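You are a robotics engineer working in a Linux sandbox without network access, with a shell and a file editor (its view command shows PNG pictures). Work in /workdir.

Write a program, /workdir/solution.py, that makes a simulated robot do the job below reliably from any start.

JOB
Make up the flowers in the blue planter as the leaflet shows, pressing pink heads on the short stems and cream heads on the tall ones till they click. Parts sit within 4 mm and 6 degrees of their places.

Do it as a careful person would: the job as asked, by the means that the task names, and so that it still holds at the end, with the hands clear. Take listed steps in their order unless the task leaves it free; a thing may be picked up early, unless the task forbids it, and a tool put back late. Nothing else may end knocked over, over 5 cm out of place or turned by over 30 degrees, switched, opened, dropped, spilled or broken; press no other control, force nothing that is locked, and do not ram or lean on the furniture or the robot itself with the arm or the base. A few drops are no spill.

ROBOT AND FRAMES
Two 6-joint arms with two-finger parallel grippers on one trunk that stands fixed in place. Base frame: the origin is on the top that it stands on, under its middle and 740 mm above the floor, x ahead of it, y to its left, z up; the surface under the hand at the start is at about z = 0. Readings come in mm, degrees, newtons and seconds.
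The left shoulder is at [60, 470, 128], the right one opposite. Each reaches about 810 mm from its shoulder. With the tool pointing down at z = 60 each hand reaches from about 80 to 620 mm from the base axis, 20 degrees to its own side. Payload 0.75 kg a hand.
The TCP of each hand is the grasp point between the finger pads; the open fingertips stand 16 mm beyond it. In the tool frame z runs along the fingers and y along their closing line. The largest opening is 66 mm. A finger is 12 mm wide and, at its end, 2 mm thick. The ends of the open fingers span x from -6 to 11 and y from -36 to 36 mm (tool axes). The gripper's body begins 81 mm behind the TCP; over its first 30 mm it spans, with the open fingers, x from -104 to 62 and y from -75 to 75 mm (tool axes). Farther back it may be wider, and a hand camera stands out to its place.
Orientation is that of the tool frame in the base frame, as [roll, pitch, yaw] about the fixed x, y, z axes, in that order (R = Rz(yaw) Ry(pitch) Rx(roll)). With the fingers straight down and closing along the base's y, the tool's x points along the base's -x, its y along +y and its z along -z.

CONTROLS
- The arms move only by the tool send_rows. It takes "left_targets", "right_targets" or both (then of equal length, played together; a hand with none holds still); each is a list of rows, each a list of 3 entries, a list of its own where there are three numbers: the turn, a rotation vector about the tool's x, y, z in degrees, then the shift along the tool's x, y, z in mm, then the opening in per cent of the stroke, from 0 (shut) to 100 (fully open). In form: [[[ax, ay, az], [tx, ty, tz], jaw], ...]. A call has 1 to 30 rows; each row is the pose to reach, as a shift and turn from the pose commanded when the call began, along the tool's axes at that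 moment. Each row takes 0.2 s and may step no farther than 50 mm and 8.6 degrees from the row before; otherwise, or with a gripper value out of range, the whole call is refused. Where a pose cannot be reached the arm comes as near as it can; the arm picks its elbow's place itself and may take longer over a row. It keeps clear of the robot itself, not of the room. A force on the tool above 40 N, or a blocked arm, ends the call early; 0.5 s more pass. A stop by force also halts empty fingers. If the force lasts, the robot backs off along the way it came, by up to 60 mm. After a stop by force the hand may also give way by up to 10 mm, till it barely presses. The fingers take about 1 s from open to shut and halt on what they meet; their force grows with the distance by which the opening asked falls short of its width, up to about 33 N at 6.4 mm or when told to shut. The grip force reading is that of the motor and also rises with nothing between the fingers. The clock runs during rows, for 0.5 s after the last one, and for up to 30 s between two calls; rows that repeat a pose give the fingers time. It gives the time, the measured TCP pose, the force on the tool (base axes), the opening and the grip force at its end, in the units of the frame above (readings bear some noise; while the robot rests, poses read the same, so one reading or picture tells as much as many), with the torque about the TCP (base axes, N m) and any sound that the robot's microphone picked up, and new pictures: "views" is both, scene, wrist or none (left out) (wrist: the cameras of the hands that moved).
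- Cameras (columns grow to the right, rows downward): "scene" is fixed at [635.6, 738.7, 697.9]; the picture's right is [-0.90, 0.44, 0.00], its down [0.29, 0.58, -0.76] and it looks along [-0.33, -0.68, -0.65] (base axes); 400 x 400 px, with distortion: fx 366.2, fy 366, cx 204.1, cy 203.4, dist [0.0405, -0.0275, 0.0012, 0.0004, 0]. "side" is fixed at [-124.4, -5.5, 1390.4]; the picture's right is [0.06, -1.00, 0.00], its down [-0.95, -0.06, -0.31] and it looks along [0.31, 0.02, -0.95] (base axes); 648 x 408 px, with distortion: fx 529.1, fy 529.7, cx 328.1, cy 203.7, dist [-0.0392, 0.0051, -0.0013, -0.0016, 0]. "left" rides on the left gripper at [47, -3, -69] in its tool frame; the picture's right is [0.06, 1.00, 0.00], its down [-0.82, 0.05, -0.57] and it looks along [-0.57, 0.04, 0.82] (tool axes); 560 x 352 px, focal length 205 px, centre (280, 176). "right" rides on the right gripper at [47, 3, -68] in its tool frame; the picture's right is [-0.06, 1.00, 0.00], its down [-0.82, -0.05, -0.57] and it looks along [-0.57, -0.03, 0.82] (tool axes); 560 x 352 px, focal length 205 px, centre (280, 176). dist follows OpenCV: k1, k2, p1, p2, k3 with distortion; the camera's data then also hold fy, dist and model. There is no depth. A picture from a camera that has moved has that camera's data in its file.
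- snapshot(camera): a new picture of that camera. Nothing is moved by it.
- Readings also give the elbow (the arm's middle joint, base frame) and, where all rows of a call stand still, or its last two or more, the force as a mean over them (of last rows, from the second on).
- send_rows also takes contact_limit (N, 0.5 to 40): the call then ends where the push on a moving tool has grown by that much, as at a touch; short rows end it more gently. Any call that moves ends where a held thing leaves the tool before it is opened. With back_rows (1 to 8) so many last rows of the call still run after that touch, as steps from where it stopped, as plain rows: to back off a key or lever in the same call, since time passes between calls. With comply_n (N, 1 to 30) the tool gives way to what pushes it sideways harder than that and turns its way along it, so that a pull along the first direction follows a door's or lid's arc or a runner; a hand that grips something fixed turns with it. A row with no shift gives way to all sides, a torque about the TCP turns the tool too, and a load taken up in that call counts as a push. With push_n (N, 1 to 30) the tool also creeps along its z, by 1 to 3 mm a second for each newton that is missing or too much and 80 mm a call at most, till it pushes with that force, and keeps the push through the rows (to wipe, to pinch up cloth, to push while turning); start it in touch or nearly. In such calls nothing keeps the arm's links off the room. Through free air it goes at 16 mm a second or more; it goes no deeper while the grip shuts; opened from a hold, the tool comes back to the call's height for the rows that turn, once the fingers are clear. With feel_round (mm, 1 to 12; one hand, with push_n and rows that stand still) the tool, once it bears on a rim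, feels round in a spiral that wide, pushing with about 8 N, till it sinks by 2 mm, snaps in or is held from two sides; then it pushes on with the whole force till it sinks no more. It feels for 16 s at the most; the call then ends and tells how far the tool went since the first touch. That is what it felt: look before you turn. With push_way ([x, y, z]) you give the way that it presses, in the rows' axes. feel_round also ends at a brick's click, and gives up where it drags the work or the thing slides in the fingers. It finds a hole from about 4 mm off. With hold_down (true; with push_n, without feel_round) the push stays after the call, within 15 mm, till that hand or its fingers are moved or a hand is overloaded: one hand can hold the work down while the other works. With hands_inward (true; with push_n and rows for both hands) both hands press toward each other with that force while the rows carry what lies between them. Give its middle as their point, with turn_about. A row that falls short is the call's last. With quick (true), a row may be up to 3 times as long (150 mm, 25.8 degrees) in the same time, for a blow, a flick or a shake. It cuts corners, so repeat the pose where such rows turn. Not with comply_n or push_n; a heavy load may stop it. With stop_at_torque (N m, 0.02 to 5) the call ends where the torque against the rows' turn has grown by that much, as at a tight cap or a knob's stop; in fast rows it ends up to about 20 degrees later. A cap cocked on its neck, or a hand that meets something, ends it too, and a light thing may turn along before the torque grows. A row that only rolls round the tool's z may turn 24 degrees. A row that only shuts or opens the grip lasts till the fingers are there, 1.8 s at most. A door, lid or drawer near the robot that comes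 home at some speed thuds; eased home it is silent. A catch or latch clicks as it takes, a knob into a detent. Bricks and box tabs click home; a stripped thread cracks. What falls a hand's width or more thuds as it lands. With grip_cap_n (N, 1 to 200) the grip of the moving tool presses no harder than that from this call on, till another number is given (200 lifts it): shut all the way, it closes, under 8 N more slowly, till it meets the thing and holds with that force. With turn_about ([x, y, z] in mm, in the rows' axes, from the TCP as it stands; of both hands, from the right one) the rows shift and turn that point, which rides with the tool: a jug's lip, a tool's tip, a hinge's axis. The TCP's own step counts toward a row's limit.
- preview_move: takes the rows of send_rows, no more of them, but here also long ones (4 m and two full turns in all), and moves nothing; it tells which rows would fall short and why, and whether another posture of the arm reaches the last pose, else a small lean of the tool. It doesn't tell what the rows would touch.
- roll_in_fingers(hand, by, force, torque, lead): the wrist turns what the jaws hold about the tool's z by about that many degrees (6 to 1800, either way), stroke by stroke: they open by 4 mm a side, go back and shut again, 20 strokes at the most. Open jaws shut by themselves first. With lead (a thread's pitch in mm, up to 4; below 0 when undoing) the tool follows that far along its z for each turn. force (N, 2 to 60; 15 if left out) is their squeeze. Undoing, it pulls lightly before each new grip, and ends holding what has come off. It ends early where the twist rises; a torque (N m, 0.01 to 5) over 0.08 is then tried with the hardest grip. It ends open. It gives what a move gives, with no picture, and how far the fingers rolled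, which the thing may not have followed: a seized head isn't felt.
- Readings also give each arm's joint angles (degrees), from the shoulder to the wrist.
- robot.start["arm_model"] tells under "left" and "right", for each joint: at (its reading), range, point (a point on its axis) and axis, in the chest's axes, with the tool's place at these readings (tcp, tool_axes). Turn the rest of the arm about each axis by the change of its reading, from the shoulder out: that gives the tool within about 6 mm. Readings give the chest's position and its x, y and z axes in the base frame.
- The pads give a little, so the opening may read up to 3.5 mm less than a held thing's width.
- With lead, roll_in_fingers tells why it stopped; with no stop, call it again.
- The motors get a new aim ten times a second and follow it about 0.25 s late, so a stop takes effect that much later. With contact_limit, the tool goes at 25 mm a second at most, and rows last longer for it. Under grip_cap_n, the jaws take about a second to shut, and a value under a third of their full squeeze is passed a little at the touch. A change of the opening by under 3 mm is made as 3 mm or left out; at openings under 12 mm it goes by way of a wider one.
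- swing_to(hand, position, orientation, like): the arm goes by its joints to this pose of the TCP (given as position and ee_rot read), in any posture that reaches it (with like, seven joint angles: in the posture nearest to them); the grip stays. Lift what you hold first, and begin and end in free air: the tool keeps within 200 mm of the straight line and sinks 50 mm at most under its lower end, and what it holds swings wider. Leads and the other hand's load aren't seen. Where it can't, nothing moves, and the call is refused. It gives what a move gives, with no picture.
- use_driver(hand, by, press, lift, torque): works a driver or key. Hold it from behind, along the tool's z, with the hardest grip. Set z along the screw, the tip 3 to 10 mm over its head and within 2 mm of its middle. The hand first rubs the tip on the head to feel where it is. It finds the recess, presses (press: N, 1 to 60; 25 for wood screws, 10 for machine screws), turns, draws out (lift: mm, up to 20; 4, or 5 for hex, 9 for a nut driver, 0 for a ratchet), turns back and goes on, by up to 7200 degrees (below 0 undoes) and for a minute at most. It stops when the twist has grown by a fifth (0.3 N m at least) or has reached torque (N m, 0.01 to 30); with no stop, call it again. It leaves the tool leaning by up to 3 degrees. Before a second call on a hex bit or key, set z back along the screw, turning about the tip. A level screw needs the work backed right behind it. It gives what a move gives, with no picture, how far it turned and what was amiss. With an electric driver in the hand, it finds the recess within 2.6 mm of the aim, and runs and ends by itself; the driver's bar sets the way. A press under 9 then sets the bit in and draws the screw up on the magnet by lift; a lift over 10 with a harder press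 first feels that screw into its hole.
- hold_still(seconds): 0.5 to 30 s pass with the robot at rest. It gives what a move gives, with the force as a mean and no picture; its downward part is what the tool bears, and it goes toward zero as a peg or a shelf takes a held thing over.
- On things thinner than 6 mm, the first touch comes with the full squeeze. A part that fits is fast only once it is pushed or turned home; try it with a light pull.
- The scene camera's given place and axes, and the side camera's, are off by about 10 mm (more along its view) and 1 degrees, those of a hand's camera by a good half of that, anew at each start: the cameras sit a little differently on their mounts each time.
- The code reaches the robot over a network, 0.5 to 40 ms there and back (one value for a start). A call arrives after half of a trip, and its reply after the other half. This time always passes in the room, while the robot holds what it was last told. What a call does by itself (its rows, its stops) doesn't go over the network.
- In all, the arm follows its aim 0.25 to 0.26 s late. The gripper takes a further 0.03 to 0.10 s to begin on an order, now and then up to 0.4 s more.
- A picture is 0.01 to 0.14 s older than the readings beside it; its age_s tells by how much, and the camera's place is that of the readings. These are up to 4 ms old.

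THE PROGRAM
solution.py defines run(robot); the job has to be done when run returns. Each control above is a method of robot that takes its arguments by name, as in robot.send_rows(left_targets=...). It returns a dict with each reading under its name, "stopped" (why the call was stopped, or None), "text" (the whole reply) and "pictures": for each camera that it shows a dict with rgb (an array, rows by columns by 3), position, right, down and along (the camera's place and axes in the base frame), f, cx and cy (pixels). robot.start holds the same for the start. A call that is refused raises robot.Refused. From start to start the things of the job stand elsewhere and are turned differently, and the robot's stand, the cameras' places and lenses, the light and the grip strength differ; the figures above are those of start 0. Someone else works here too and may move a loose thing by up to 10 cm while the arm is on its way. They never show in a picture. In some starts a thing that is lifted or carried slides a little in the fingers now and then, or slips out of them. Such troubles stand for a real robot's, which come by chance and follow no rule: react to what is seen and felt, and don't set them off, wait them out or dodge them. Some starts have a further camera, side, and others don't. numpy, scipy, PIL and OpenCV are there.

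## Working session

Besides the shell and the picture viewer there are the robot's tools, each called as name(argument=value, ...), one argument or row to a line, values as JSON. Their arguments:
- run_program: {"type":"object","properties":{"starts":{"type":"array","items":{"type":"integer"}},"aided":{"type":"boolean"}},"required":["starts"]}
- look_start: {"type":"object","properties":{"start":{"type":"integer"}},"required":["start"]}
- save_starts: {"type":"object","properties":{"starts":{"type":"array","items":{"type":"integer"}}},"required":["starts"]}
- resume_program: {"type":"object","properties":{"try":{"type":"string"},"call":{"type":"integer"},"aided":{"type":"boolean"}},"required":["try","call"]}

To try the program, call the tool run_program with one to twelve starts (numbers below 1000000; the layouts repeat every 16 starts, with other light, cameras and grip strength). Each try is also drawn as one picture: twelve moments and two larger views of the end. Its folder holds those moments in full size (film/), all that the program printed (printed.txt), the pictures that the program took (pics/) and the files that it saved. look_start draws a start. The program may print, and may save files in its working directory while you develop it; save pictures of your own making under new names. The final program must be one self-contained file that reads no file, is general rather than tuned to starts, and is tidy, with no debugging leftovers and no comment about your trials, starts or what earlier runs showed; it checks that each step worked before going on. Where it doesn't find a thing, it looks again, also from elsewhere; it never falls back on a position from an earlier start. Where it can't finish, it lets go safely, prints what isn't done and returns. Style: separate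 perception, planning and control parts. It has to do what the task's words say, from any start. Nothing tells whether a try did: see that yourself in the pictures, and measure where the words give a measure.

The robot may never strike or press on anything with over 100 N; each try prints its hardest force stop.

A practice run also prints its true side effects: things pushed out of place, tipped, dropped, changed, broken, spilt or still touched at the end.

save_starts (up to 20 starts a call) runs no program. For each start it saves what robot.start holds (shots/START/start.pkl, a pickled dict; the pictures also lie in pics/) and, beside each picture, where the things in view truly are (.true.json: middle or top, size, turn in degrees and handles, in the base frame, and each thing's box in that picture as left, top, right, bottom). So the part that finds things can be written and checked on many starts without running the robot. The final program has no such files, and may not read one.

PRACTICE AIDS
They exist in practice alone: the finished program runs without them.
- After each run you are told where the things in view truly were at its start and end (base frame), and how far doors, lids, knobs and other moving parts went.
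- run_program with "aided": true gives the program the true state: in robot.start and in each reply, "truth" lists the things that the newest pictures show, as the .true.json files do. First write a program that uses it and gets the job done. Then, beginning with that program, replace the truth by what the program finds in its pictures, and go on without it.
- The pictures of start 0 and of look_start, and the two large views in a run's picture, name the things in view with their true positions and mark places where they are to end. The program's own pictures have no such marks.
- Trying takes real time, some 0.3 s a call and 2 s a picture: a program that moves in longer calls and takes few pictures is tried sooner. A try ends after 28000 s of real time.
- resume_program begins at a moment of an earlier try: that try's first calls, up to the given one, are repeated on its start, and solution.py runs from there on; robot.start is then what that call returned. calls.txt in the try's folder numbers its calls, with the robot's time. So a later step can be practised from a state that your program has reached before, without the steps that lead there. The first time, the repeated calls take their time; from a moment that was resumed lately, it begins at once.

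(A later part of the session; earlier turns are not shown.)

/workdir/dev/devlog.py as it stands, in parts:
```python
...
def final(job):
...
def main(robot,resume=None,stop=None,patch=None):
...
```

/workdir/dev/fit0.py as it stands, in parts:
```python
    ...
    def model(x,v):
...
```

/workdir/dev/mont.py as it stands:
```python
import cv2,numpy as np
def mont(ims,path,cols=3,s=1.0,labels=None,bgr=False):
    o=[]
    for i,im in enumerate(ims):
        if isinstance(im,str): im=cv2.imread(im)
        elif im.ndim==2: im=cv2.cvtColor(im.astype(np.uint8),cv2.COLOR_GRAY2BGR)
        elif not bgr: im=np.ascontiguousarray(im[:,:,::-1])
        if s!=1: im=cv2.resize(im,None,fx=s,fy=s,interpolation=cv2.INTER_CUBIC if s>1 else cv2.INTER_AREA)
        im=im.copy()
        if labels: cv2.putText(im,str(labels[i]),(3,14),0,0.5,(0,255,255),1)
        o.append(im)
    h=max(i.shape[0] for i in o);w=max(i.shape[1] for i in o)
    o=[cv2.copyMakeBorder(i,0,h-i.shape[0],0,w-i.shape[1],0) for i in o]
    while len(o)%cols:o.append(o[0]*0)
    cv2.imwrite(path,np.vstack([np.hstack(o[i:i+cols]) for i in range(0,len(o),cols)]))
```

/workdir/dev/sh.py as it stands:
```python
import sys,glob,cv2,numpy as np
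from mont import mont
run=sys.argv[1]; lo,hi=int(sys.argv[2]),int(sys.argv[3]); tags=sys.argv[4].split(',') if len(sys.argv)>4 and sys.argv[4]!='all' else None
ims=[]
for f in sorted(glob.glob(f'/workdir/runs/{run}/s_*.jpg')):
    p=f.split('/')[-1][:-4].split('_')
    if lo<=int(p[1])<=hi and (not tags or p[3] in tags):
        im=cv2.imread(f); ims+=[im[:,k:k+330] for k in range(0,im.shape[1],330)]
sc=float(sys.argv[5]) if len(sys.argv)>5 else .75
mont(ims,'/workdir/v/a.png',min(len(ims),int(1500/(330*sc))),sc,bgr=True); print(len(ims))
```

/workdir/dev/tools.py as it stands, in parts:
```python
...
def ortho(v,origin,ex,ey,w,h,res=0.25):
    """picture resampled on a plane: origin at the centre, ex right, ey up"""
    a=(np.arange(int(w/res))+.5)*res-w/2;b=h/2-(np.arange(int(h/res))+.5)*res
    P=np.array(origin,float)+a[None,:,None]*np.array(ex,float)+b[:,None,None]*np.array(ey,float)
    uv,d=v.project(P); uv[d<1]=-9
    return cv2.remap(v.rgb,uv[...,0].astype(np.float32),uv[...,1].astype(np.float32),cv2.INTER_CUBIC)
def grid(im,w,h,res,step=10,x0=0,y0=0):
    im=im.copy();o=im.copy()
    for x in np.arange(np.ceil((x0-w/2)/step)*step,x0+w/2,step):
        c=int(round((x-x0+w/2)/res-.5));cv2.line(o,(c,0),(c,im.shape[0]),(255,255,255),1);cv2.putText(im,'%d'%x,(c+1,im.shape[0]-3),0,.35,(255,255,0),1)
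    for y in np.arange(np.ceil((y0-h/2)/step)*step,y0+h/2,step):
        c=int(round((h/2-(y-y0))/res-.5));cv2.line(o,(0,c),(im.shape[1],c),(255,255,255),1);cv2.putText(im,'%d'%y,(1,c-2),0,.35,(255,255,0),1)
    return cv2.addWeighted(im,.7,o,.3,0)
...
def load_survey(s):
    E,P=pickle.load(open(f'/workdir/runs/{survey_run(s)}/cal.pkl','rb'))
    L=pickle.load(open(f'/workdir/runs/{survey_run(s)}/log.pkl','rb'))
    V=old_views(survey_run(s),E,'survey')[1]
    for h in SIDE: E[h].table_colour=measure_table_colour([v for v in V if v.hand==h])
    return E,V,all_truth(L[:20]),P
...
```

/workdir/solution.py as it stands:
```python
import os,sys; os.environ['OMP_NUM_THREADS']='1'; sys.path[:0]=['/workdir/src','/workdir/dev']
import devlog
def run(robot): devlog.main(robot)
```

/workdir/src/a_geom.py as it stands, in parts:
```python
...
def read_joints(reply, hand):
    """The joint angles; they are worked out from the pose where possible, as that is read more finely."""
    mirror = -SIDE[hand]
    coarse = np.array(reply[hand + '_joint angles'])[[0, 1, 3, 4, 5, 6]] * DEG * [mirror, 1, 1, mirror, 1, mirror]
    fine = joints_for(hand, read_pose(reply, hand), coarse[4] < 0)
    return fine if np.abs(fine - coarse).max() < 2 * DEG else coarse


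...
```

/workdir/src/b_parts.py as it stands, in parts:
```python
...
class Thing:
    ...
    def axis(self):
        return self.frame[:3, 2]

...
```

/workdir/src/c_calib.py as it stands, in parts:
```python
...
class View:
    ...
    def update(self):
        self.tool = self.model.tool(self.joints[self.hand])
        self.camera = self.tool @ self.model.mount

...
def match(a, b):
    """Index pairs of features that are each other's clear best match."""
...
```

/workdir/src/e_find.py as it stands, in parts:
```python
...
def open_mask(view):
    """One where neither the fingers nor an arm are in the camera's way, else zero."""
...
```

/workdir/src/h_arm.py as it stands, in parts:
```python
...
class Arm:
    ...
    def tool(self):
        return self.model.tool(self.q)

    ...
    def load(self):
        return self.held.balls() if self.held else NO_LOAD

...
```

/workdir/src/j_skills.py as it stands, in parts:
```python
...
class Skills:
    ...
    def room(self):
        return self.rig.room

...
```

```bash
cd /workdir && cp -r src bak/src_0255 && cat > dev/build.py <<'EOF'
"""build.py [dev|final]: writes solution.py (dev stub or the self-contained program)"""
import sys,glob,re
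mode=sys.argv[1] if len(sys.argv)>1 else 'final'
if mode=='dev':
    extra=sys.argv[2] if len(sys.argv)>2 else ''
    open('/workdir/solution.py','w').write("import os,sys; os.environ['OMP_NUM_THREADS']='1'; sys.path[:0]=['/workdir/src','/workdir/dev']\nimport devlog\ndef run(robot): devlog.main(robot"+(', '+extra if extra else '')+")\n")
else:
    parts=[]
    for f in sorted(glob.glob('/workdir/src/[a-z]_*.py')):
        L=[l for l in open(f).read().split('\n') if not re.match(r'from [a-z]_\w+ import \*',l) and not l.endswith('# dev')]
        parts.append('\n'.join(L).strip('\n'))
    head=open('/workdir/src/header.txt').read()
    out=head+'\n\n\n'.join(parts)+'\n'
    open('/workdir/final.py','w').write(out)
    if mode=='final': open('/workdir/solution.py','w').write(out)
    print(len(out.split('\n')),'lines; longest',max(map(len,out.split('\n'))))
EOF
cat > src/header.txt <<'EOF'
"""Makes up the flowers in the blue planter as the leaflet shows.

The hand cameras first sweep the table; their pictures calibrate both arms and show where the parts
and the obstacles are. Each part is then picked up by one hand and led into its place while the other
hand's camera watches. The file goes from geometry and the parts' shapes through perception and
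planning to control, and ends with the job's steps.
"""
EOF
python dev/build.py check && python -c "import final" && for s in 0 3 6 9; do echo == $s; grep -E "STEP|SETBACK|TRUTH|END|PICK|HOLD|missed|feeling" runs/028_start$s/out.txt | cut -c1-130 | cut -d' ' -f2- | uniq -c | awk '{$1=$1};1' | head -70 > /tmp/s$s.txt; done; cat /tmp/s6.txt
```

```text
2286 lines; longest 162
== 0
== 3
== 6
== 9
1 STEP block None t=122 cpu=35
1 PICK block [313. 97. 25.] left 0.5 1.4
1 HOLD block left 1.1
1 missed
1 feeling at 2.3
1 STEP sprig 0 t=239 cpu=43
1 PICK sprig [ 593. -240. 26.] right 0.7 1.4
1 HOLD sprig right 0.7
1 STEP sprig 2 t=298 cpu=49
1 PICK sprig [462. 80. 15.] left 2.4 4.2
1 HOLD sprig left 1.8
1 STEP sprig 4 t=363 cpu=54
1 PICK sprig [ 269. -293. 16.] right 2.6 5.1
1 SETBACK the right arm was held up on a straight move
1 PICK sprig [ 269. -293. 16.] right 2.7 5.2
1 SETBACK the right arm was held up on a straight move
1 PICK sprig [ 270. -294. 15.] right 2.7 5.2
1 SETBACK the fingers did not get round the sprig
1 PICK sprig [ 269. -293. 15.] right 2.8 5.2
1 SETBACK the fingers did not get round the sprig
1 PICK sprig [ 269. -293. 15.] right 2.7 5.2
1 SETBACK the right arm was held up on a straight move
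1 PICK sprig [ 270. -293. 16.] right 2.6 5.1
1 SETBACK the fingers did not get round the sprig
1 PICK sprig [ 269. -293. 16.] right 2.6 5.1
1 SETBACK the fingers did not get round the sprig
1 STEP sprig 6 t=584 cpu=73
1 PICK sprig [ 270. -293. 16.] right 2.6 5.6
1 SETBACK the right arm was held up on a straight move
1 PICK sprig [ 271. -294. 16.] right 2.7 5.7
1 SETBACK the right arm was held up on a straight move
1 PICK sprig [ 270. -294. 16.] right 2.6 5.7
1 SETBACK the right arm was held up on a straight move
1 PICK sprig [ 270. -293. 16.] right 2.6 5.7
1 SETBACK the fingers did not get round the sprig
1 PICK sprig [ 269. -294. 15.] right 2.7 5.8
1 SETBACK the right arm was held up on a straight move
1 PICK sprig [ 270. -293. 16.] right 2.6 5.7
1 SETBACK the fingers did not get round the sprig
1 PICK sprig [ 269. -293. 15.] right 2.7 5.8
1 SETBACK the fingers did not get round the sprig
1 STEP short stem 1 t=745 cpu=87
1 PICK short stem [ 357. -234. 72.] right 0.1 0.4
1 HOLD short stem right 0.3
1 STEP short stem 3 t=801 cpu=92
1 PICK short stem [ 356. -169. 72.] right 0.1 0.7
1 HOLD short stem right 0.5
1 STEP short stem 5 t=860 cpu=96
1 PICK short stem [ 356. -103. 70.] right 0.2 1
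1 HOLD short stem right 0.8
1 STEP pink head 1 t=922 cpu=101
1 PICK pink head [168. 259. 21.] left 0 0.6
1 HOLD pink head left 0.6
1 STEP pink head 3 t=1005 cpu=105
1 PICK pink head [559. 440. 20.] left 0.5 0.8
1 HOLD pink head left 0.4
1 STEP pink head 5 t=1088 cpu=111
1 PICK pink head [343. 430. 30.] left 0.6 0.8
1 HOLD pink head left 0.2
1 STEP tall stem 7 t=1152 cpu=114
1 PICK tall stem [ 415. -270. 94.] right 0.1 0.4
1 HOLD tall stem right 0.3
1 STEP tall stem 8 t=1211 cpu=118
1 PICK tall stem [ 414. -204. 91.] right 0.1 0.6
1 HOLD tall stem right 0.4
1 feeling at -3.17
1 STEP tall stem 9 t=1276 cpu=123
1 PICK tall stem [ 414. -138. 95.] right 0.2 0.9
1 HOLD tall stem right 0.7
1 feeling at -10.71
```

```bash
cd /workdir && grep -n -A45 "STEP sprig 4" runs/028_start6/out.txt | cut -c1-200 | head -75; ls runs/028_start6 | grep -v "^s_" ; cat dev/tools.py | head -60
```

```text
159:213 STEP sprig 4 t=363 cpu=54
160-213 PICK sprig [ 269. -293.   16.] right 2.6 5.1  
161-213 move left [[15 -30 100 0 90 0]]
162-214    off [ 0.26 -0.09  0.38 -0.15 -0.29  0.15]
163-214 move right [[93 -18 116 -34 44 124] [17 -6 131 25 67 -154]]
164-216    off [ 0.3 -0.4  0.1 -1.  -0.2  1.1]
165-217 confirm sprig 1 57 [0.57 0.43 0.02] [0.09 0.15 0.  ]
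166-220 confirm sprig 0.99 122 [ 1.2  0.2 -0.1] [-0.26  0.96 -0.  ]
167-221    ! send_rows {'stopped': 'stopped in row 3 (right hand): the force on the tool passed its limit at 40 N (the readings are from after the stop); the commanded pose is now the measured one'}
168-221 SETBACK the right arm was held up on a straight move
169-221 PICK sprig [ 269. -293.   16.] right 2.7 5.2  
170-221 move right [[18 -17 128 30 81 -146] [16 -5 130 26 67 -155]]
171-223    off [ 0.01 -0.34  0.05 -0.11 -0.02 -0.29]
172-224 confirm sprig 1 57 [ 0.5  -0.65  0.3 ] [ 0.13 -0.55  0.  ]
173-227 confirm sprig 0.99 115 [-0.08  0.22  0.61] [-0.09  0.15  0.  ]
174-228    ! send_rows {'stopped': 'stopped in row 3 (right hand): the force on the tool passed its limit at 48 N (the readings are from after the stop); the commanded pose is now the measured one'}
175-228 SETBACK the right arm was held up on a straight move
176-228 PICK sprig [ 270. -294.   15.] right 2.7 5.2  
177-228 move right [[24 -20 141 28 66 -157] [16 -6 130 26 67 -155]]
178-230    off [ 0.29 -0.72  0.43 -0.22 -0.3   0.09]
179-231 confirm sprig 0.97 59 [-0.01  0.09  0.75] [-0.36  0.14 -0.  ]
180-234 confirm sprig 0.94 118 [ 1.6  0.4 -0.5] [-0.1  1.3 -0. ]
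181-236 confirm sprig 0.97 55 [ 1.4 -0.3  0.2] [ 0.41 -0.63  0.  ]
182-236       creep [ -7.4   5.4 -18.8] [ -5.1 -13.5  31.4]
183-237    ! send_rows {'stopped': 'stopped in row 1 (right hand): the force on the tool passed its limit at 50 N (the readings are from after the stop); the commanded pose is now the measured one'}
184-237 SETBACK the fingers did not get round the sprig
185-237 move right [[21 -22 143 31 69 -158] [-15 -30 100 0 90 0]]
186-240    off [ 0.17 -0.11  0.24 -0.22  0.17  0.35]
187-241 move right [[6 -10 110 14 103 -31]]
188-242    off [-0.26 -0.52  0.12 -0.12 -0.13  0.16]
189-242 viewpoint right 3.3 [  -1. -136.  235.]
190-243 move right [[89 -12 117 -22 85 121]]
191-244    off [-0.15 -0.18  0.23  0.13 -0.11 -0.25]
192-244 viewpoint right 5.7 [-179.  102.  173.]
193-245 move right [[42 -16 108 1 76 160]]
194-246    off [-0.    0.04  0.14  0.21  0.22 -0.16]
195-246 viewpoint right 7.7 [ 34.  60. 260.]
196-247 move right [[7 6 96 28 92 146]]
197-248    off [ 0.09 -0.66  0.35 -0.35 -0.43 -0.04]
198-248 viewpoint right 11.4 [166. -45. 209.]
199-249 move right [[-9 -29 96 0 91 3] [-15 -30 100 0 90 0]]
200-250    off [-0.04  0.05 -0.09  0.25  0.24 -0.13]
201-251 move left [[-63 21 84 -46 32 -124]]
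202-252    off [ 0.3 -0.3  0.2 -1.3  0.1  1.3]
203-252 viewpoint left 16.9 [  1. 223. 249.]
204-253 move left [[-63 19 79 -41 36 -130] [-45 32 60 -55 65 -157]]
calls.txt
film
film.png
job1089.pkl
job139.pkl
job175.pkl
job213.pkl
job324.pkl
job413.pkl
job454.pkl
job498.pkl
job543.pkl
job596.pkl
job647.pkl
job694.pkl
job733.pkl
job765.pkl
job78.pkl
job795.pkl
job836.pkl
job892.pkl
job944.pkl
job997.pkl
log.pkl
out.txt
pics
printed.txt
solution.py
import sys,pickle,time,json,glob; sys.path.insert(0,'/workdir/src'); sys.path.insert(0,'/workdir/dev')
import importlib,os
for _m in sorted(os.listdir('/workdir/src')):
    if _m.endswith('.py'): exec(f'from {_m[:-3]} import *')
from mont import mont
np.set_printoptions(linewidth=200,suppress=True,precision=2)
def old_views(run,E=None,tag=''):
    L=pickle.load(open(f'/workdir/runs/{run}/log.pkl','rb')); E=E or {h:ArmModel(h,L[0]) for h in SIDE}; V=[]
    for l in L[1:]:
        for h,p in l.get('pictures',{}).items():
            if h in SIDE and l['tag'].startswith(tag):
                v=View(E,h,l); v.l=l; v.tag=l['tag']; V.append(v)
    return E,V
def open_mask0(v):
    dark=(cv2.blur(v.rgb.max(2),(3,3))<70).astype(np.uint8); dark[:120]=0
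    dark=cv2.morphologyEx(dark,cv2.MORPH_OPEN,np.ones((5,5),np.uint8))
    return cv2.dilate(dark,np.ones((3,3),np.uint8))==0
def ortho(v,origin,ex,ey,w,h,res=0.25):
    """picture resampled on a plane: origin at the centre, ex right, ey up"""
    a=(np.arange(int(w/res))+.5)*res-w/2;b=h/2-(np.arange(int(h/res))+.5)*res
    P=np.array(origin,float)+a[None,:,None]*np.array(ex,float)+b[:,None,None]*np.array(ey,float)
    uv,d=v.project(P); uv[d<1]=-9
    return cv2.remap(v.rgb,uv[...,0].astype(np.float32),uv[...,1].astype(np.float32),cv2.INTER_CUBIC)
def grid(im,w,h,res,step=10,x0=0,y0=0):
    im=im.copy();o=im.copy()
    for x in np.arange(np.ceil((x0-w/2)/step)*step,x0+w/2,step):
        c=int(round((x-x0+w/2)/res-.5));cv2.line(o,(c,0),(c,im.shape[0]),(255,255,255),1);cv2.putText(im,'%d'%x,(c+1,im.shape[0]-3),0,.35,(255,255,0),1)
    for y in np.arange(np.ceil((y0-h/2)/step)*step,y0+h/2,step):
        c=int(round((h/2-(y-y0))/res-.5));cv2.line(o,(0,c),(im.shape[1],c),(255,255,255),1);cv2.putText(im,'%d'%y,(1,c-2),0,.35,(255,255,0),1)
    return cv2.addWeighted(im,.7,o,.3,0)
def survey_run(s): return f'01{5 if s<8 else 6}_start{s}'
def all_truth(L):
    T={}
    for l in L:
        t=l.get('truth') or []
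        for a in (t['things'] if isinstance(t,dict) else t): T[(a['name'],tuple(a['centre']))]=a
    return list(T.values())
def true_axis(a): return np.sin(a['tilt']*DEG)*heading((a['yaw']-90)*DEG)+np.cos(a['tilt']*DEG)*UP
def load_survey(s):
    E,P=pickle.load(open(f'/workdir/runs/{survey_run(s)}/cal.pkl','rb'))
    L=pickle.load(open(f'/workdir/runs/{survey_run(s)}/log.pkl','rb'))
    V=old_views(survey_run(s),E,'survey')[1]
    for h in SIDE: E[h].table_colour=measure_table_colour([v for v in V if v.hand==h])
    return E,V,all_truth(L[:20]),P
def level_warp(v,im,z,res=2,x0=-120,x1=860,y0=-720,y1=720):
    xs=np.arange(x1,x0,-res);ys=np.arange(y1,y0,-res)
    P=np.stack(np.broadcast_arrays(xs[:,None],ys[None],z),-1); uv,d=v.project(P); uv[d<1]=-9
    return cv2.remap(im,uv[...,0].astype(np.float32),uv[...,1].astype(np.float32),cv2.INTER_LINEAR,borderValue=[np.nan]*4)

def overlay(v,frame,shape,zoom=5,pad=10,size=None,edges=True):
    o=list(outline(v,frame,shape)); 
    c=v.project(carry(frame,np.vstack([p.corners for p in shape])))[0]
    lo=np.clip(c.min(0)-pad,0,[550,342]).astype(int); hi=np.clip(c.max(0)+pad,lo+8,[560,352]).astype(int)
    if size: zoom=size/max(hi-lo)
    im=np.clip(v.rgb[lo[1]:hi[1],lo[0]:hi[0]]*(170/v.model.table_colour),0,255).astype(np.uint8)
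    im=cv2.resize(im,None,fx=zoom,fy=zoom,interpolation=cv2.INTER_CUBIC)
    for piece,P,px,n in o:
        m,w=find_edges(v,piece.colour,px,n,1.5)
        for p,nn,mm,ww in zip(px,n,m,w):
            cv2.circle(im,tuple(((p-lo+.5)*zoom).astype(int)),1,(255,255,0) if ww>.5 else (255,0,0),-1)
```

```bash
cd /workdir && cat >> dev/tools.py <<'EOF'

def stream(run,lo=0,hi=10**9):
    """{call: (name,args,reply)} with decoded pictures"""
    out={}
    with open(f'/workdir/runs/{run}/log.pkl','rb') as f:
        while True:
            try: c,n,k,d=pickle.load(f)
            except EOFError: break
            if c>hi: break
            if c>=lo:
                d['pictures']={h:dict(p,rgb=cv2.imdecode(p['rgb'],1)) for h,p in d['pictures'].items()}
                out[c]=(n,k,d)
    return out
def load_job(run,call=None):
    js=sorted(int(f.split('job')[-1][:-4]) for f in glob.glob(f'/workdir/runs/{run}/job*.pkl'))
    c=max([j for j in js if call is None or j<=call] or js[:1])
    return pickle.load(open(f'/workdir/runs/{run}/job{c}.pkl','rb'))
def set_reply(job,S,call):
    rep=dict(job.rig.link.reply)
    for c in sorted(S):
        if c<=call: rep.update(S[c][2])
    job.rig.link.reply=rep
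EOF
cat > dev/pp.py <<'EOF'
"""pp.py RUN call call ... : the program's pictures at these calls (a-b = all in range) -> v/a.png"""
from tools import *
run=sys.argv[1]; want=[]
for a in sys.argv[2:]:
    want+=list(range(int(a.split('-')[0]),int(a.split('-')[-1])+1))
S=stream(run,min(want),max(want)); ims=[]
for c in want:
    for h,p in S.get(c,(0,0,{'pictures':{}}))[2]['pictures'].items():
        im=p['rgb'].copy(); cv2.putText(im,f'{c} {h}',(3,14),0,.5,(255,255,0)); ims.append(im)
mont(ims,'/workdir/v/a.png',min(len(ims),3),1.0 if len(ims)<=4 else .9); print(len(ims))
EOF
cd dev && python pp.py 028_start6 217 220 235 236 242 244 && python - <<'EOF'
from tools import *
S=stream('028_start6',216,237); job=load_job('028_start6',216); m=job.rig.link.models['right']
for c,(n,k,d) in S.items():
    q=read_joints(d,'right'); T=m.tool(q); print(c,n,T[:3,3].round(1),T[:3,2].round(2),T[:3,1].round(2),d['right_force'],d['right_width'],(q/DEG).round(1))
for t in job.rig.room.things: print(t.kind,t.at(0).round(),t.axis.round(2),t.fitted)
EOF
```

```text
3
216 send_rows [ 277.1 -320.2   86.3] [-0.23  0.37 -0.9 ] [-0.44 -0.86 -0.24] [0.8, 1.1, 1.6] 66.0 [  17.2   -6.8  130.7   24.4   66.3 -153.1]Traceback (most recent call last):
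  File "<stdin>", line 4, in <module>
  File "/workdir/src/a_geom.py", line 226, in read_joints
    coarse = np.array(reply[hand + '_joint angles'])[[0, 1, 3, 4, 5, 6]] * DEG * [mirror, 1, 1, mirror, 1, mirror]
                      ~~~~~^^^^^^^^^^^^^^^^^^^^^^^^
KeyError: 'right_joint angles'
```

View /workdir/v/a.png

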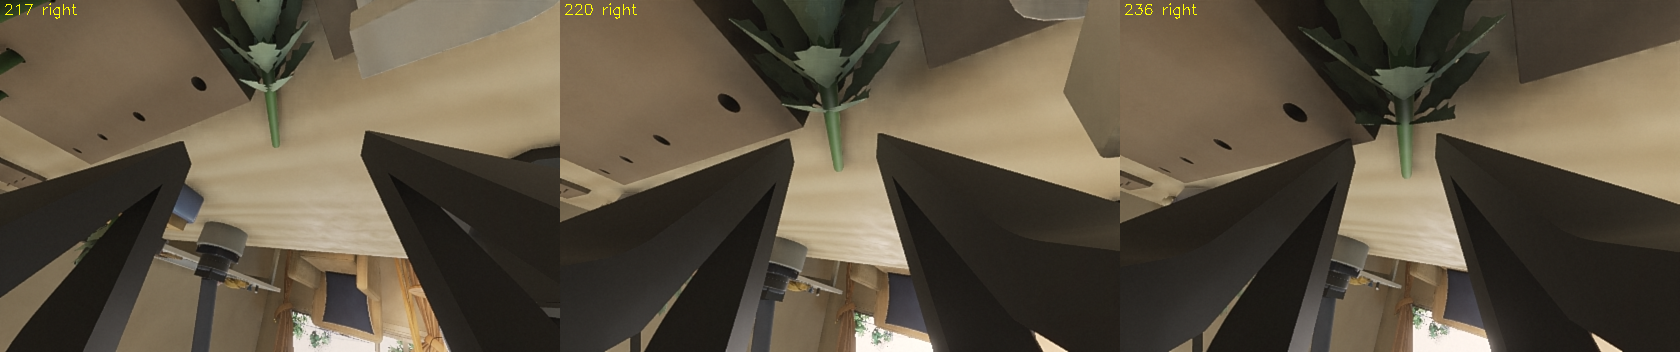

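```bash
cd /workdir/dev && python - <<'EOF'
from tools import *
ims=[]
for s in range(16):
    E,V,T,P=load_survey(s)
    st=[a for a in T if 'stem' in a['name']]
    if s==0: print([a['name'] for a in T]); print(st[0])
    sh=np.array([a['centre'] for a in st if 'short' in a['name']],float); ta=np.array([a['centre'] for a in st if 'tall' in a['name']],float)
    c=ta.mean(0); u=np.linalg.svd(ta[:,:2]-c[:2])[2][0]; u=np.r_[u,0]; w=np.cross(UP,u)
    if (sh.mean(0)-c)@w>0: u,w=-u,-w
    print(s,'tall',sorted(((ta-c)@u).round().tolist()),'short',sorted(((sh-c)@u).round().tolist()),((sh-c)@w).round(),sh[:,2],ta[:,2])
    stack=[]
    for v in V:
        v.cache={}
        im=ortho(v,[c[0],c[1],30],u,w,360,260,1.0).astype(np.float32); im*=170/v.model.table_colour
        vv=v.rgb; v.rgb=open_mask(v)*255; mk=ortho(v,[c[0],c[1],30],u,w,360,260,1.0); v.rgb=vv
        im[mk<250]=np.nan; stack.append(im)
    im=np.nan_to_num(np.nanmedian(stack,0)).clip(0,255).astype(np.uint8)
    ims.append(grid(im,360,260,1.0,40))
mont(ims,'/workdir/v/a.png',4,1.0)
EOF
```

```text
['blue stoneware planter', 'drilled oak block', 'leaf sprig', 'leaf sprig', 'leaf sprig', 'leaf sprig', 'short flower stem', 'short flower stem', 'short flower stem', 'tall flower stem', 'tall flower stem', 'tall flower stem', 'tall flower stem', 'pink flower head', 'pink flower head', 'pink flower head']
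{'name': 'short flower stem', 'centre': [393.0, -172.0, 73.0], 'size': [7.0, 7.0, 134.0], 'yaw': -86.0, 'tilt': 0, 'foot_top_z': [6.0, 140.0]}
0 tall [-99.0, -32.0, 33.0, 98.0] short [-68.0, -3.0, 64.0] [-57. -57. -58.] [73. 73. 73.] [97. 97. 97. 97.]
1 tall [-99.0, -33.0, 33.0, 98.0] short [-68.0, -2.0, 64.0] [-57. -57. -57.] [73. 73. 73.] [97. 97. 97. 97.]
2 tall [-99.0, -33.0, 33.0, 98.0] short [-69.0, -3.0, 63.0] [-58. -58. -58.] [73. 73. 73.] [97. 97. 97. 97.]
3 tall [-99.0, -33.0, 33.0, 98.0] short [-69.0, -3.0, 63.0] [-58. -58. -58.] [73. 73. 73.] [97. 97. 97. 97.]
4 tall [-99.0, -33.0, 33.0, 99.0] short [-68.0, -2.0, 64.0] [-58. -58. -58.] [73. 73. 73.] [97. 97. 97. 97.]
5 tall [-99.0, -33.0, 33.0, 99.0] short [-68.0, -2.0, 64.0] [-58. -58. -58.] [73. 73. 73.] [97. 97. 97. 97.]
6 tall [-99.0, -33.0, 33.0, 99.0] short [-68.0, -2.0, 64.0] [-58. -58. -58.] [73. 73. 73.] [97. 97. 97. 97.]
7 tall [-99.0, -33.0, 33.0, 98.0] short [-69.0, -3.0, 63.0] [-58. -58. -58.] [73. 73. 73.] [97. 97. 97. 97.]
8 tall [-99.0, -33.0, 33.0, 98.0] short [-69.0, -3.0, 63.0] [-58. -58. -58.] [73. 73. 73.] [97. 97. 97. 97.]
9 tall [-99.0, -33.0, 33.0, 99.0] short [-68.0, -2.0, 64.0] [-58. -58. -58.] [73. 73. 73.] [97. 97. 97. 97.]
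10 tall [-99.0, -33.0, 33.0, 98.0] short [-69.0, -3.0, 63.0] [-58. -58. -58.] [73. 73. 73.] [97. 97. 97. 97.]
11 tall [-99.0, -33.0, 33.0, 99.0] short [-68.0, -2.0, 64.0] [-58. -58. -58.] [73. 73. 73.] [97. 97. 97. 97.]
12 tall [-99.0, -32.0, 33.0, 98.0] short [-69.0, -3.0, 64.0] [-58. -57. -58.] [73. 73. 73.] [97. 97. 97. 97.]
13 tall [-99.0, -33.0, 33.0, 98.0] short [-69.0, -3.0, 63.0] [-58. -58. -58.] [73. 73. 73.] [97. 97. 97. 97.]
14 tall [-99.0, -33.0, 33.0, 98.0] short [-68.0, -2.0, 64.0] [-57. -57. -58.] [73. 73. 73.] [97. 97. 97. 97.]
15 tall [-99.0, -33.0, 33.0, 98.0] short [-69.0, -3.0, 63.0] [-58. -58. -58.] [73. 73. 73.] [97. 97. 97. 97.]
```

View /workdir/v/a.png

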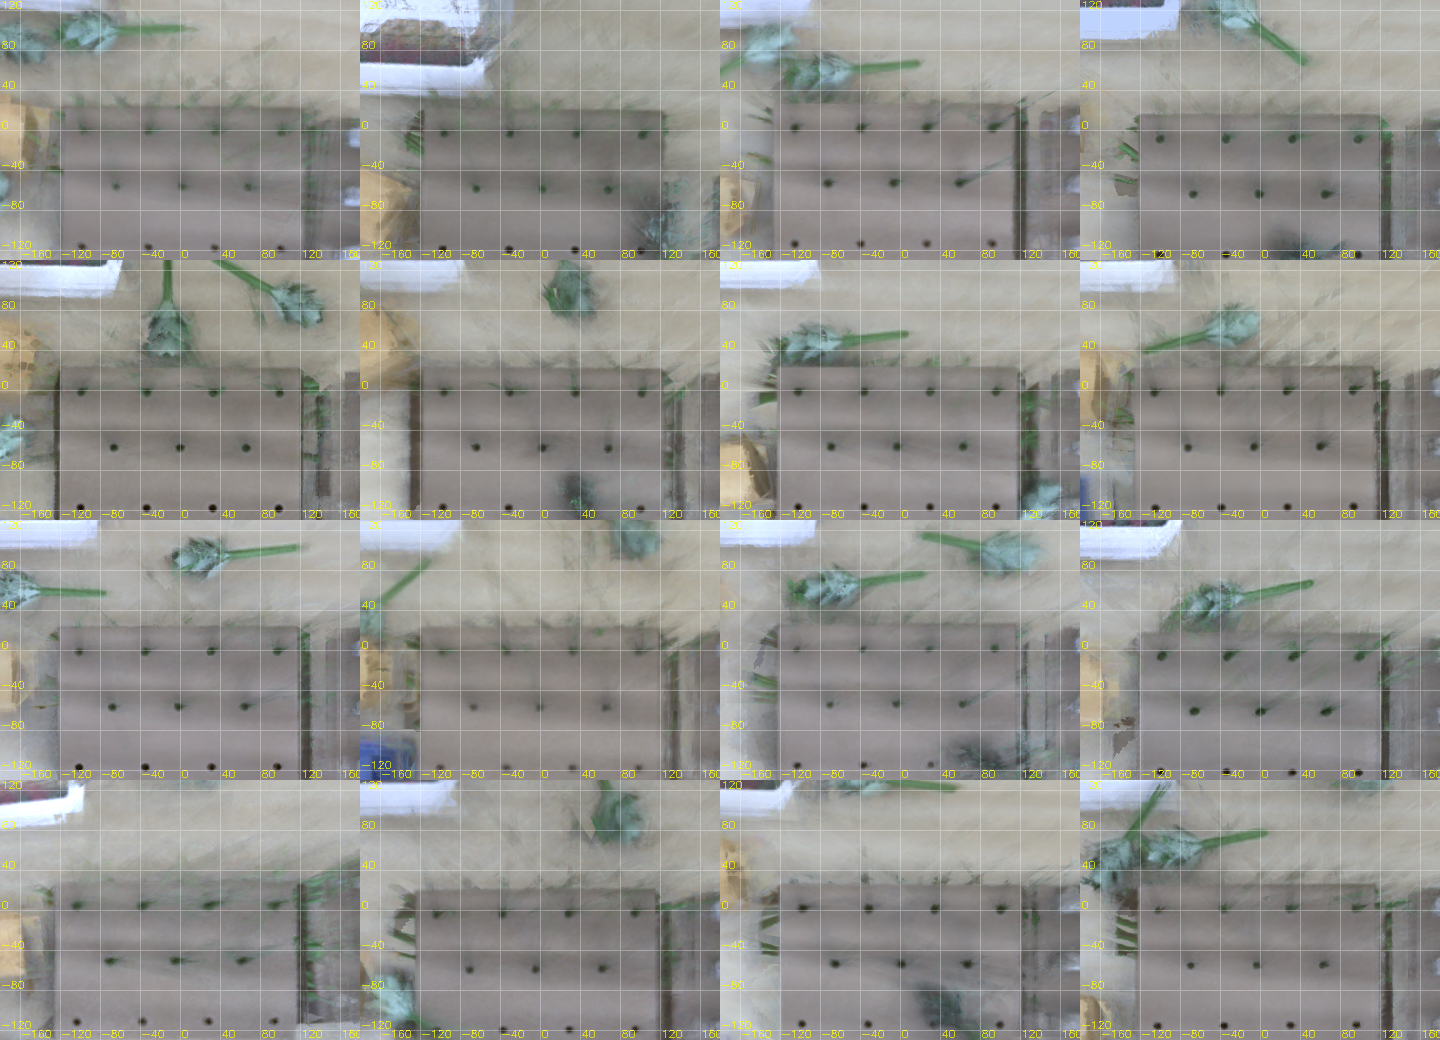

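```bash
cd /workdir && for s in 0 9 3; do echo == $s; grep -E "STEP|SETBACK|TRUTH|END|PICK|HOLD|missed|feeling" runs/028_start$s/out.txt | cut -c1-200 | awk '{c=$1; $1=""; if($0!=p){print c,$0}; p=$0}' | grep -v "HOLD.*[0-9] *$" | awk '{k=$2$3$4$5$6$7; n[k]++; if(n[k]<=2) print}' | head -64; done
```

```text
== 0
78  STEP block None t=123 cpu=35
78  PICK block [440. 41. 26.] left 0.9 2.3
120  STEP sprig 0 t=205 cpu=37
120  PICK sprig [ 249. -303. 27.] right 0.1 1.5
157  feeling at 0.07
162  STEP sprig 2 t=286 cpu=44
162  PICK sprig [346. -47. 26.] left 1.2 2.7
202  STEP sprig 4 t=352 cpu=49
202  PICK sprig [543. -38. 26.] right 1.3 4
230  feeling at -8.05
231  missed
258  STEP sprig 6 t=475 cpu=71
258  PICK sprig [ 549. -172. 28.] right 5.2 8.2
259  SETBACK the right arm has no free way
259  PICK sprig [ 549. -172. 28.] right 5.2 8.2
259  SETBACK the right arm has no free way
259  STEP short stem 1 t=482 cpu=112
259  PICK short stem [ 402. -307. 70.] right 0.1 0.8
302  STEP short stem 3 t=590 cpu=131
302  PICK short stem [ 397. -241. 70.] right 0.1 0.6
331  feeling at -0.5
332  missed
360  STEP short stem 5 t=696 cpu=138
360  PICK short stem [ 392. -176. 70.] right 0.1 0.5
400  STEP pink head 1 t=772 cpu=143
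400  PICK pink head [176. 298. 20.] left 0 0.2
447  STEP pink head 3 t=839 cpu=146
447  PICK pink head [372. 461. 30.] left 0.1 0.4
497  STEP pink head 5 t=914 cpu=150
497  PICK pink head [440. 470. 30.] left 0.6 1.2
545  STEP tall stem 7 t=983 cpu=152
545  PICK tall stem [ 461. -338. 95.] right 0.1 1.1
585  STEP tall stem 8 t=1047 cpu=156
585  PICK tall stem [ 457. -273. 96.] right 0.1 0.8
625  STEP tall stem 9 t=1116 cpu=160
625  PICK tall stem [ 452. -207. 96.] right 0.2 0.6
663  STEP tall stem 10 t=1169 cpu=162
663  PICK tall stem [ 448. -142. 95.] right 0.3 0.6
699  STEP cream head 7 t=1215 cpu=165
699  PICK cream head [205. 383. 20.] left 0 0.2
747  STEP cream head 8 t=1278 cpu=169
747  PICK cream head [286. 280. 20.] left 0 0.4
791  STEP cream head 9 t=1336 cpu=173
791  PICK cream head [338. 115. 20.] left 0.4 0.9
872  STEP cream head 10 t=1436 cpu=183
872  PICK cream head [513. 199. 20.] left 0.4 1.4
921  END t=1514 cpu=186
922  TRUTH block:1,0,0 sprig:3,0,0 sprig:2,0,0 sprig:0,0,1 sprig:338,-43,97!! short:1,0,0 short:2,0,0 short:2,0,1 tall:1,0,1 tall:1,0,2 tall:2,0,0 tall:0,0,2 pink:2,1,1 pink:2,1,0 pink:1,1,0
== 9
78  STEP block None t=122 cpu=38
78  PICK block [436. 119. 26.] left 0.8 1.7
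118  STEP sprig 0 t=205 cpu=40
118  PICK sprig [515. -15. 27.] left 1 1.4
148  feeling at -0.59
153  STEP sprig 2 t=270 cpu=43
153  PICK sprig [ 143. -150. 26.] right 0 1.3
174  SETBACK the sprig has swivelled in the fingers
174  HOLD sprig right 7 relay
185  PICK sprig [230. -60. 34.] right 0.2 1.5
187  SETBACK the sprig is not where it was
204  PICK sprig [220. -67. 27.] right 0.2 1.4
221  SETBACK the sprig has swivelled in the fingers
221  HOLD sprig right 7 relay
231  PICK sprig [230. -59. 34.] right 0.2 1.5
233  SETBACK the sprig is not where it was
250  PICK sprig [206. -41. 27.] right 0.3 1.5
296  STEP sprig 4 t=556 cpu=59
296  PICK sprig [ 221. -258. 27.] right 0.1 1.8
316  PICK sprig [ 120. -303. 26.] right 0.1 1.2
349  feeling at -0.56
354  STEP sprig 6 t=680 cpu=65
354  PICK sprig [ 600. -241. 26.] right 1.3 2.2
355  SETBACK the right arm has no free way
355  PICK sprig [ 600. -241. 26.] right 1.3 2.2
355  SETBACK the right arm has no free way
355  STEP short stem 1 t=685 cpu=99
355  PICK short stem [ 405. -105. 70.] left 0.9 1.3
388  feeling at 0.77
393  STEP short stem 3 t=782 cpu=103
393  PICK short stem [ 405. -238. 69.] right 0.1 1.1
437  STEP short stem 5 t=850 cpu=108
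437  PICK short stem [ 405. -172. 69.] right 0.2 0.9
466  feeling at -0.54
467  missed
492  STEP pink head 1 t=971 cpu=135
492  PICK pink head [244. 193. 20.] left 0.1 0.3
542  STEP pink head 3 t=1044 cpu=139
542  PICK pink head [424. 484. 30.] left 0.5 0.8
589  STEP pink head 5 t=1117 cpu=143
589  PICK pink head [394. 387. 30.] left 0.7 1.2
634  STEP tall stem 7 t=1179 cpu=146
634  PICK tall stem [462. -76. 94.] left 0.9 1.3
673  STEP tall stem 8 t=1232 cpu=149
673  PICK tall stem [ 462. -273. 95.] right 0.1 1.6
702  feeling at 0.83
707  STEP tall stem 9 t=1307 cpu=154
707  PICK tall stem [ 462. -207. 96.] right 0.2 1.1
734  feeling at -1.59
735  missed
763  STEP tall stem 10 t=1395 cpu=159
763  PICK tall stem [ 462. -141. 94.] right 0.2 0.9
794  feeling at -2.6
820  STEP cream head 7 t=1543 cpu=201
820  PICK cream head [314. 470. 29.] left 0 0.2
871  STEP cream head 8 t=1628 cpu=206
871  PICK cream head [329. 613. 20.] left 0.1 0.4
911  SETBACK the cream head has swivelled in the fingers
916  SETBACK the cream head has swivelled in the fingers
947  STEP cream head 9 t=1756 cpu=220
947  PICK cream head [530. 300. 21.] left 0.5 1
985  SETBACK the robot refused a move: it found no way there; nothing moved
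1023  STEP cream head 10 t=1879 cpu=229
1023  PICK cream head [520. 183. 20.] left 0.5 1.4
== 3
78  STEP block None t=123 cpu=36
78  PICK sprig [274. -4. 35.] left 1.5 7.1 relay
87  SETBACK the sprig is not in the fingers
106  PICK sprig [278. -10. 34.] right 1.5 7.4 relay
119  HOLD sprig right 6 relay
134  PICK block [460. 39. 26.] left 1 2.6
183  STEP sprig 0 t=319 cpu=49
183  PICK sprig [ 158. -259. 27.] right 0 0.5
220  STEP sprig 2 t=378 cpu=54
220  PICK sprig [ 311. -316. 34.] right 0.1 1.5
254  feeling at 2.88
259  STEP sprig 4 t=457 cpu=58
259  PICK sprig [350. -30. 22.] right 0.4 1.9
262  SETBACK the sprig is not where it was
279  PICK sprig [365. -32. 26.] right 0.6 2.1
315  STEP sprig 6 t=573 cpu=68
315  PICK sprig [ 567. -271. 27.] right 1.9 7.1 handover
328  HOLD sprig right 5.2 handover
341  SETBACK the sprig is not in the fingers
341  SETBACK the left arm has no free way
341  HOLD sprig right 5.8 handover
341  SETBACK the left arm has no free way
341  HOLD sprig right 5.8 handover
341  STEP short stem 1 t=622 cpu=88
341  HOLD sprig right 5.6 relay
341  HOLD sprig right 5.6 relay
341  STEP short stem 3 t=622 cpu=104
341  STEP short stem 5 t=622 cpu=120
341  STEP pink head 1 t=622 cpu=136
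341  STEP pink head 3 t=622 cpu=136
341  STEP pink head 5 t=622 cpu=136
341  STEP tall stem 7 t=622 cpu=136
341  STEP tall stem 8 t=622 cpu=153
341  STEP tall stem 9 t=622 cpu=170
341  STEP tall stem 10 t=622 cpu=188
341  STEP cream head 7 t=622 cpu=205
341  STEP cream head 8 t=622 cpu=205
341  STEP cream head 9 t=622 cpu=205
341  STEP cream head 10 t=622 cpu=205
try:  job.run(); log('END',job=job); final(job)
```

```bash
cd /workdir && awk '$1>=153 && $1<=204' runs/028_start9/out.txt | grep -v "creep\|  off\|move" | cut -c1-170; cd dev; python sh.py 028_start9 153 222 held,gauge .75
```

```text
153 fitted sprig 1 10 [ 1.5 -1.4 -0.1] [0.36 0.38 0.  ]
153 STEP sprig 2 t=270 cpu=43
153 PICK sprig [ 143. -150.   26.] right 0 1.3  
158 confirm sprig 1 54 [ 2.8 -0.5 -1. ] [0.09 0.12 0.  ]
161 confirm sprig 1 108 [ 3.2  0.3 -0.7] [-0.03  0.33  0.  ]
163 confirm sprig 1 32 [ 2.3  0.1 -0.5] [-0.06 -0.86  0.  ]
168 closed 3.8 33.1 [-39.1   0.   35.9] [ 0.81 -0.   -0.58]
169 HOLD sprig right 1.3  
172 viewpoint left 3.8 [ 97. 100.  92.]
174 held 0.73 [-1.5 -0.1 -2. ] [ 0.6  0.4 -1.2]
174 gauge 0.79 27 0.95 161
174    goal [319.2 150.7  56.4] change [-1.1  2.  -2. ] sd [2.1 2.  1.2] tilt [27.  26.4]
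174 SETBACK the sprig has swivelled in the fingers
174 HOLD sprig right 7  relay
185 PICK sprig [230. -60.  34.] right 0.2 1.5  
187 confirm sprig 0 0 [0. 0. 0.] [0. 0. 0.]
187 SETBACK the sprig is not where it was
190 viewpoint right 5.9 [ -36. -132.  239.]
192 viewpoint right 9 [ 179. -105.  177.]
194 viewpoint right 10.1 [-34.  59. 267.]
196 viewpoint right 14.1 [-204.  -57.  172.]
200 viewpoint left 16.1 [ 95.  97. 234.]
202 viewpoint left 21.2 [-217.  217.  259.]
204 found [[planter [335. 113.  22.] [-0.01  0.    1.  ]] [short stem [ 405. -105.   70.] [-0. -0.  1.]] [sprig [ 221. -258.   27.] [ 0.96  0.24 -0.13]] [sprig [220. -67.
204 PICK sprig [220. -67.  27.] right 0.2 1.4  
8
```

View /workdir/v/a.png

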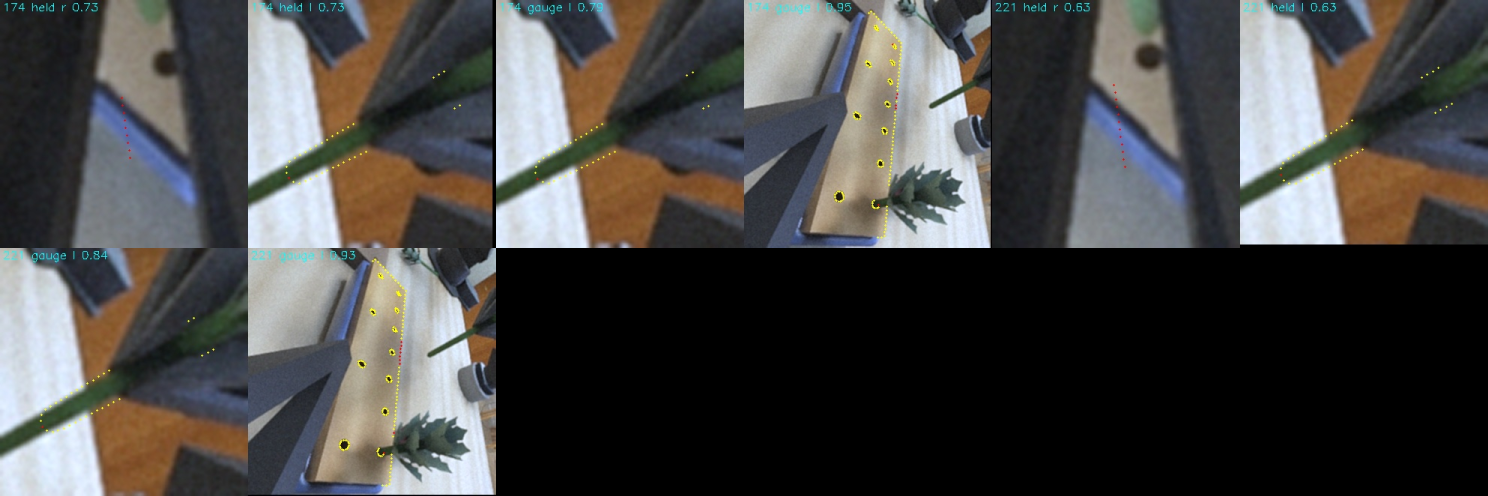

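```bash
cd /workdir && awk '$1>=163 && $1<=174' runs/028_start9/out.txt | cut -c1-170; awk '$1>=215 && $1<=221' runs/028_start9/out.txt | cut -c1-170;  awk '$1>=900 && $1<=916' runs/028_start9/out.txt | grep -v creep| cut -c1-170; cd dev; python pp.py 028_start9 163 173 174 220 221
```

```text
163 confirm sprig 1 32 [ 2.3  0.1 -0.5] [-0.06 -0.86  0.  ]
163       creep [-2.1  6.6 -7.2] [-1.  -4.2  0.5]
164       creep [-1.6  4.2 -4.9] [-1.9 -4.4  0.4]
165       creep [-1.1  2.3 -3.2] [-1.1 -4.2  0.8]
166       creep [-0.34  0.28 -0.32] [-1.2 -3.5  1. ]
167       creep [-0.44 -0.11 -0.42] [-1.3 -3.4  1.4]
168 closed 3.8 33.1 [-39.1   0.   35.9] [ 0.81 -0.   -0.58]
169 HOLD sprig right 1.3  
169 move right [[68 8 94 2 48 -118] [75 37 64 -44 37 -121]]
170    off [-0.05 -0.7   0.07  0.82  0.18 -0.8 ]
171 move left [[-8 14 108 -66 92 -103] [-13 19 111 -71 85 -101]]
172    off [ 0.24 -0.51  0.2   0.39 -0.28  0.16]
172 viewpoint left 3.8 [ 97. 100.  92.]
174 held 0.73 [-1.5 -0.1 -2. ] [ 0.6  0.4 -1.2]
174 gauge 0.79 27 0.95 161
174    goal [319.2 150.7  56.4] change [-1.1  2.  -2. ] sd [2.1 2.  1.2] tilt [27.  26.4]
174 SETBACK the sprig has swivelled in the fingers
174 HOLD sprig right 7  relay
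174 move left [[15 -30 100 0 90 0]]
215 closed 3.8 32.9 [-36.8  -0.   37. ] [ 0.8  0.  -0.6]
216 HOLD sprig right 1.2  
216 move right [[75 37 64 -41 37 -124]]
218    off [ 0.01 -0.8   0.46  0.43  0.14 -0.01]
218 move left [[-13 19 111 -71 85 -101]]
219    off [ 0.1  -0.23 -0.12  0.4  -0.29  0.02]
219 viewpoint left 3.8 [98. 99. 91.]
221 held 0.63 [-1.6  0.4 -2.5] [-0.2  1.2 -0.7]
221 gauge 0.84 29 0.93 157
221    goal [319.2 150.8  56.4] change [-1.1  2.1 -2. ] sd [2.  2.  1.2] tilt [27.  25.6]
221 SETBACK the sprig has swivelled in the fingers
221 HOLD sprig right 7  relay
221 move left [[15 -30 100 0 90 0]]
903 gauge 0.34 42 0.87 44
903    goal [350.6 148.  187.6] change [ 0.17  0.28 -0.22] sd [0.41 0.46 0.44] tilt [-0.61 -0.63]
905       press 4.4 -0
906       press 8.2 0.2
907       press 11.6 0.1
908 missed
909 viewpoint right 4.3 [ 94. -94.  18.]
911 held 0.33 [-2.1  0.1  1. ] [-1.7 -1.8  0.5]
911 gauge 0.36 56 0.9 46
911    goal [351.5 147.1 188.3] change [-0.8 -0.9 -1.1] sd [2.2 2.1 0.6] tilt [-13.    9.9]
911 SETBACK the cream head has swivelled in the fingers
911 HOLD cream head left 0.4  
911 move right [[-15 -30 100 0 90 0]]
912    off [ 0.03 -0.11 -0.17 -0.01  0.08  0.03]
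912 move left [[-48 16 58 1 104 -79]]
913    off [-0.03 -0.49  0.64 -0.21 -0.43 -0.  ]
913 move right [[74 20 79 -60 31 56] [74 22 80 -63 29 73]]
914    off [ 0.02 -0.32  0.28  0.65  0.03 -0.48]
914 viewpoint right 4.6 [-95. -95.  24.]
916 held 0.58 [ 3.6  0.1 -3. ] [ 4.4 -1.7 -0.1]
916 gauge 0.47 53 1 34
916    goal [351.4 149.3 188. ] change [-1.   1.3 -1.4] sd [2.1 2.1 1.3] tilt [10.1 10.9]
916 SETBACK the cream head has swivelled in the fingers
916 HOLD cream head left 0.3  
916 move right [[74 12 84 -62 32 73] [-15 -30 100 0 90 0]]
5
```

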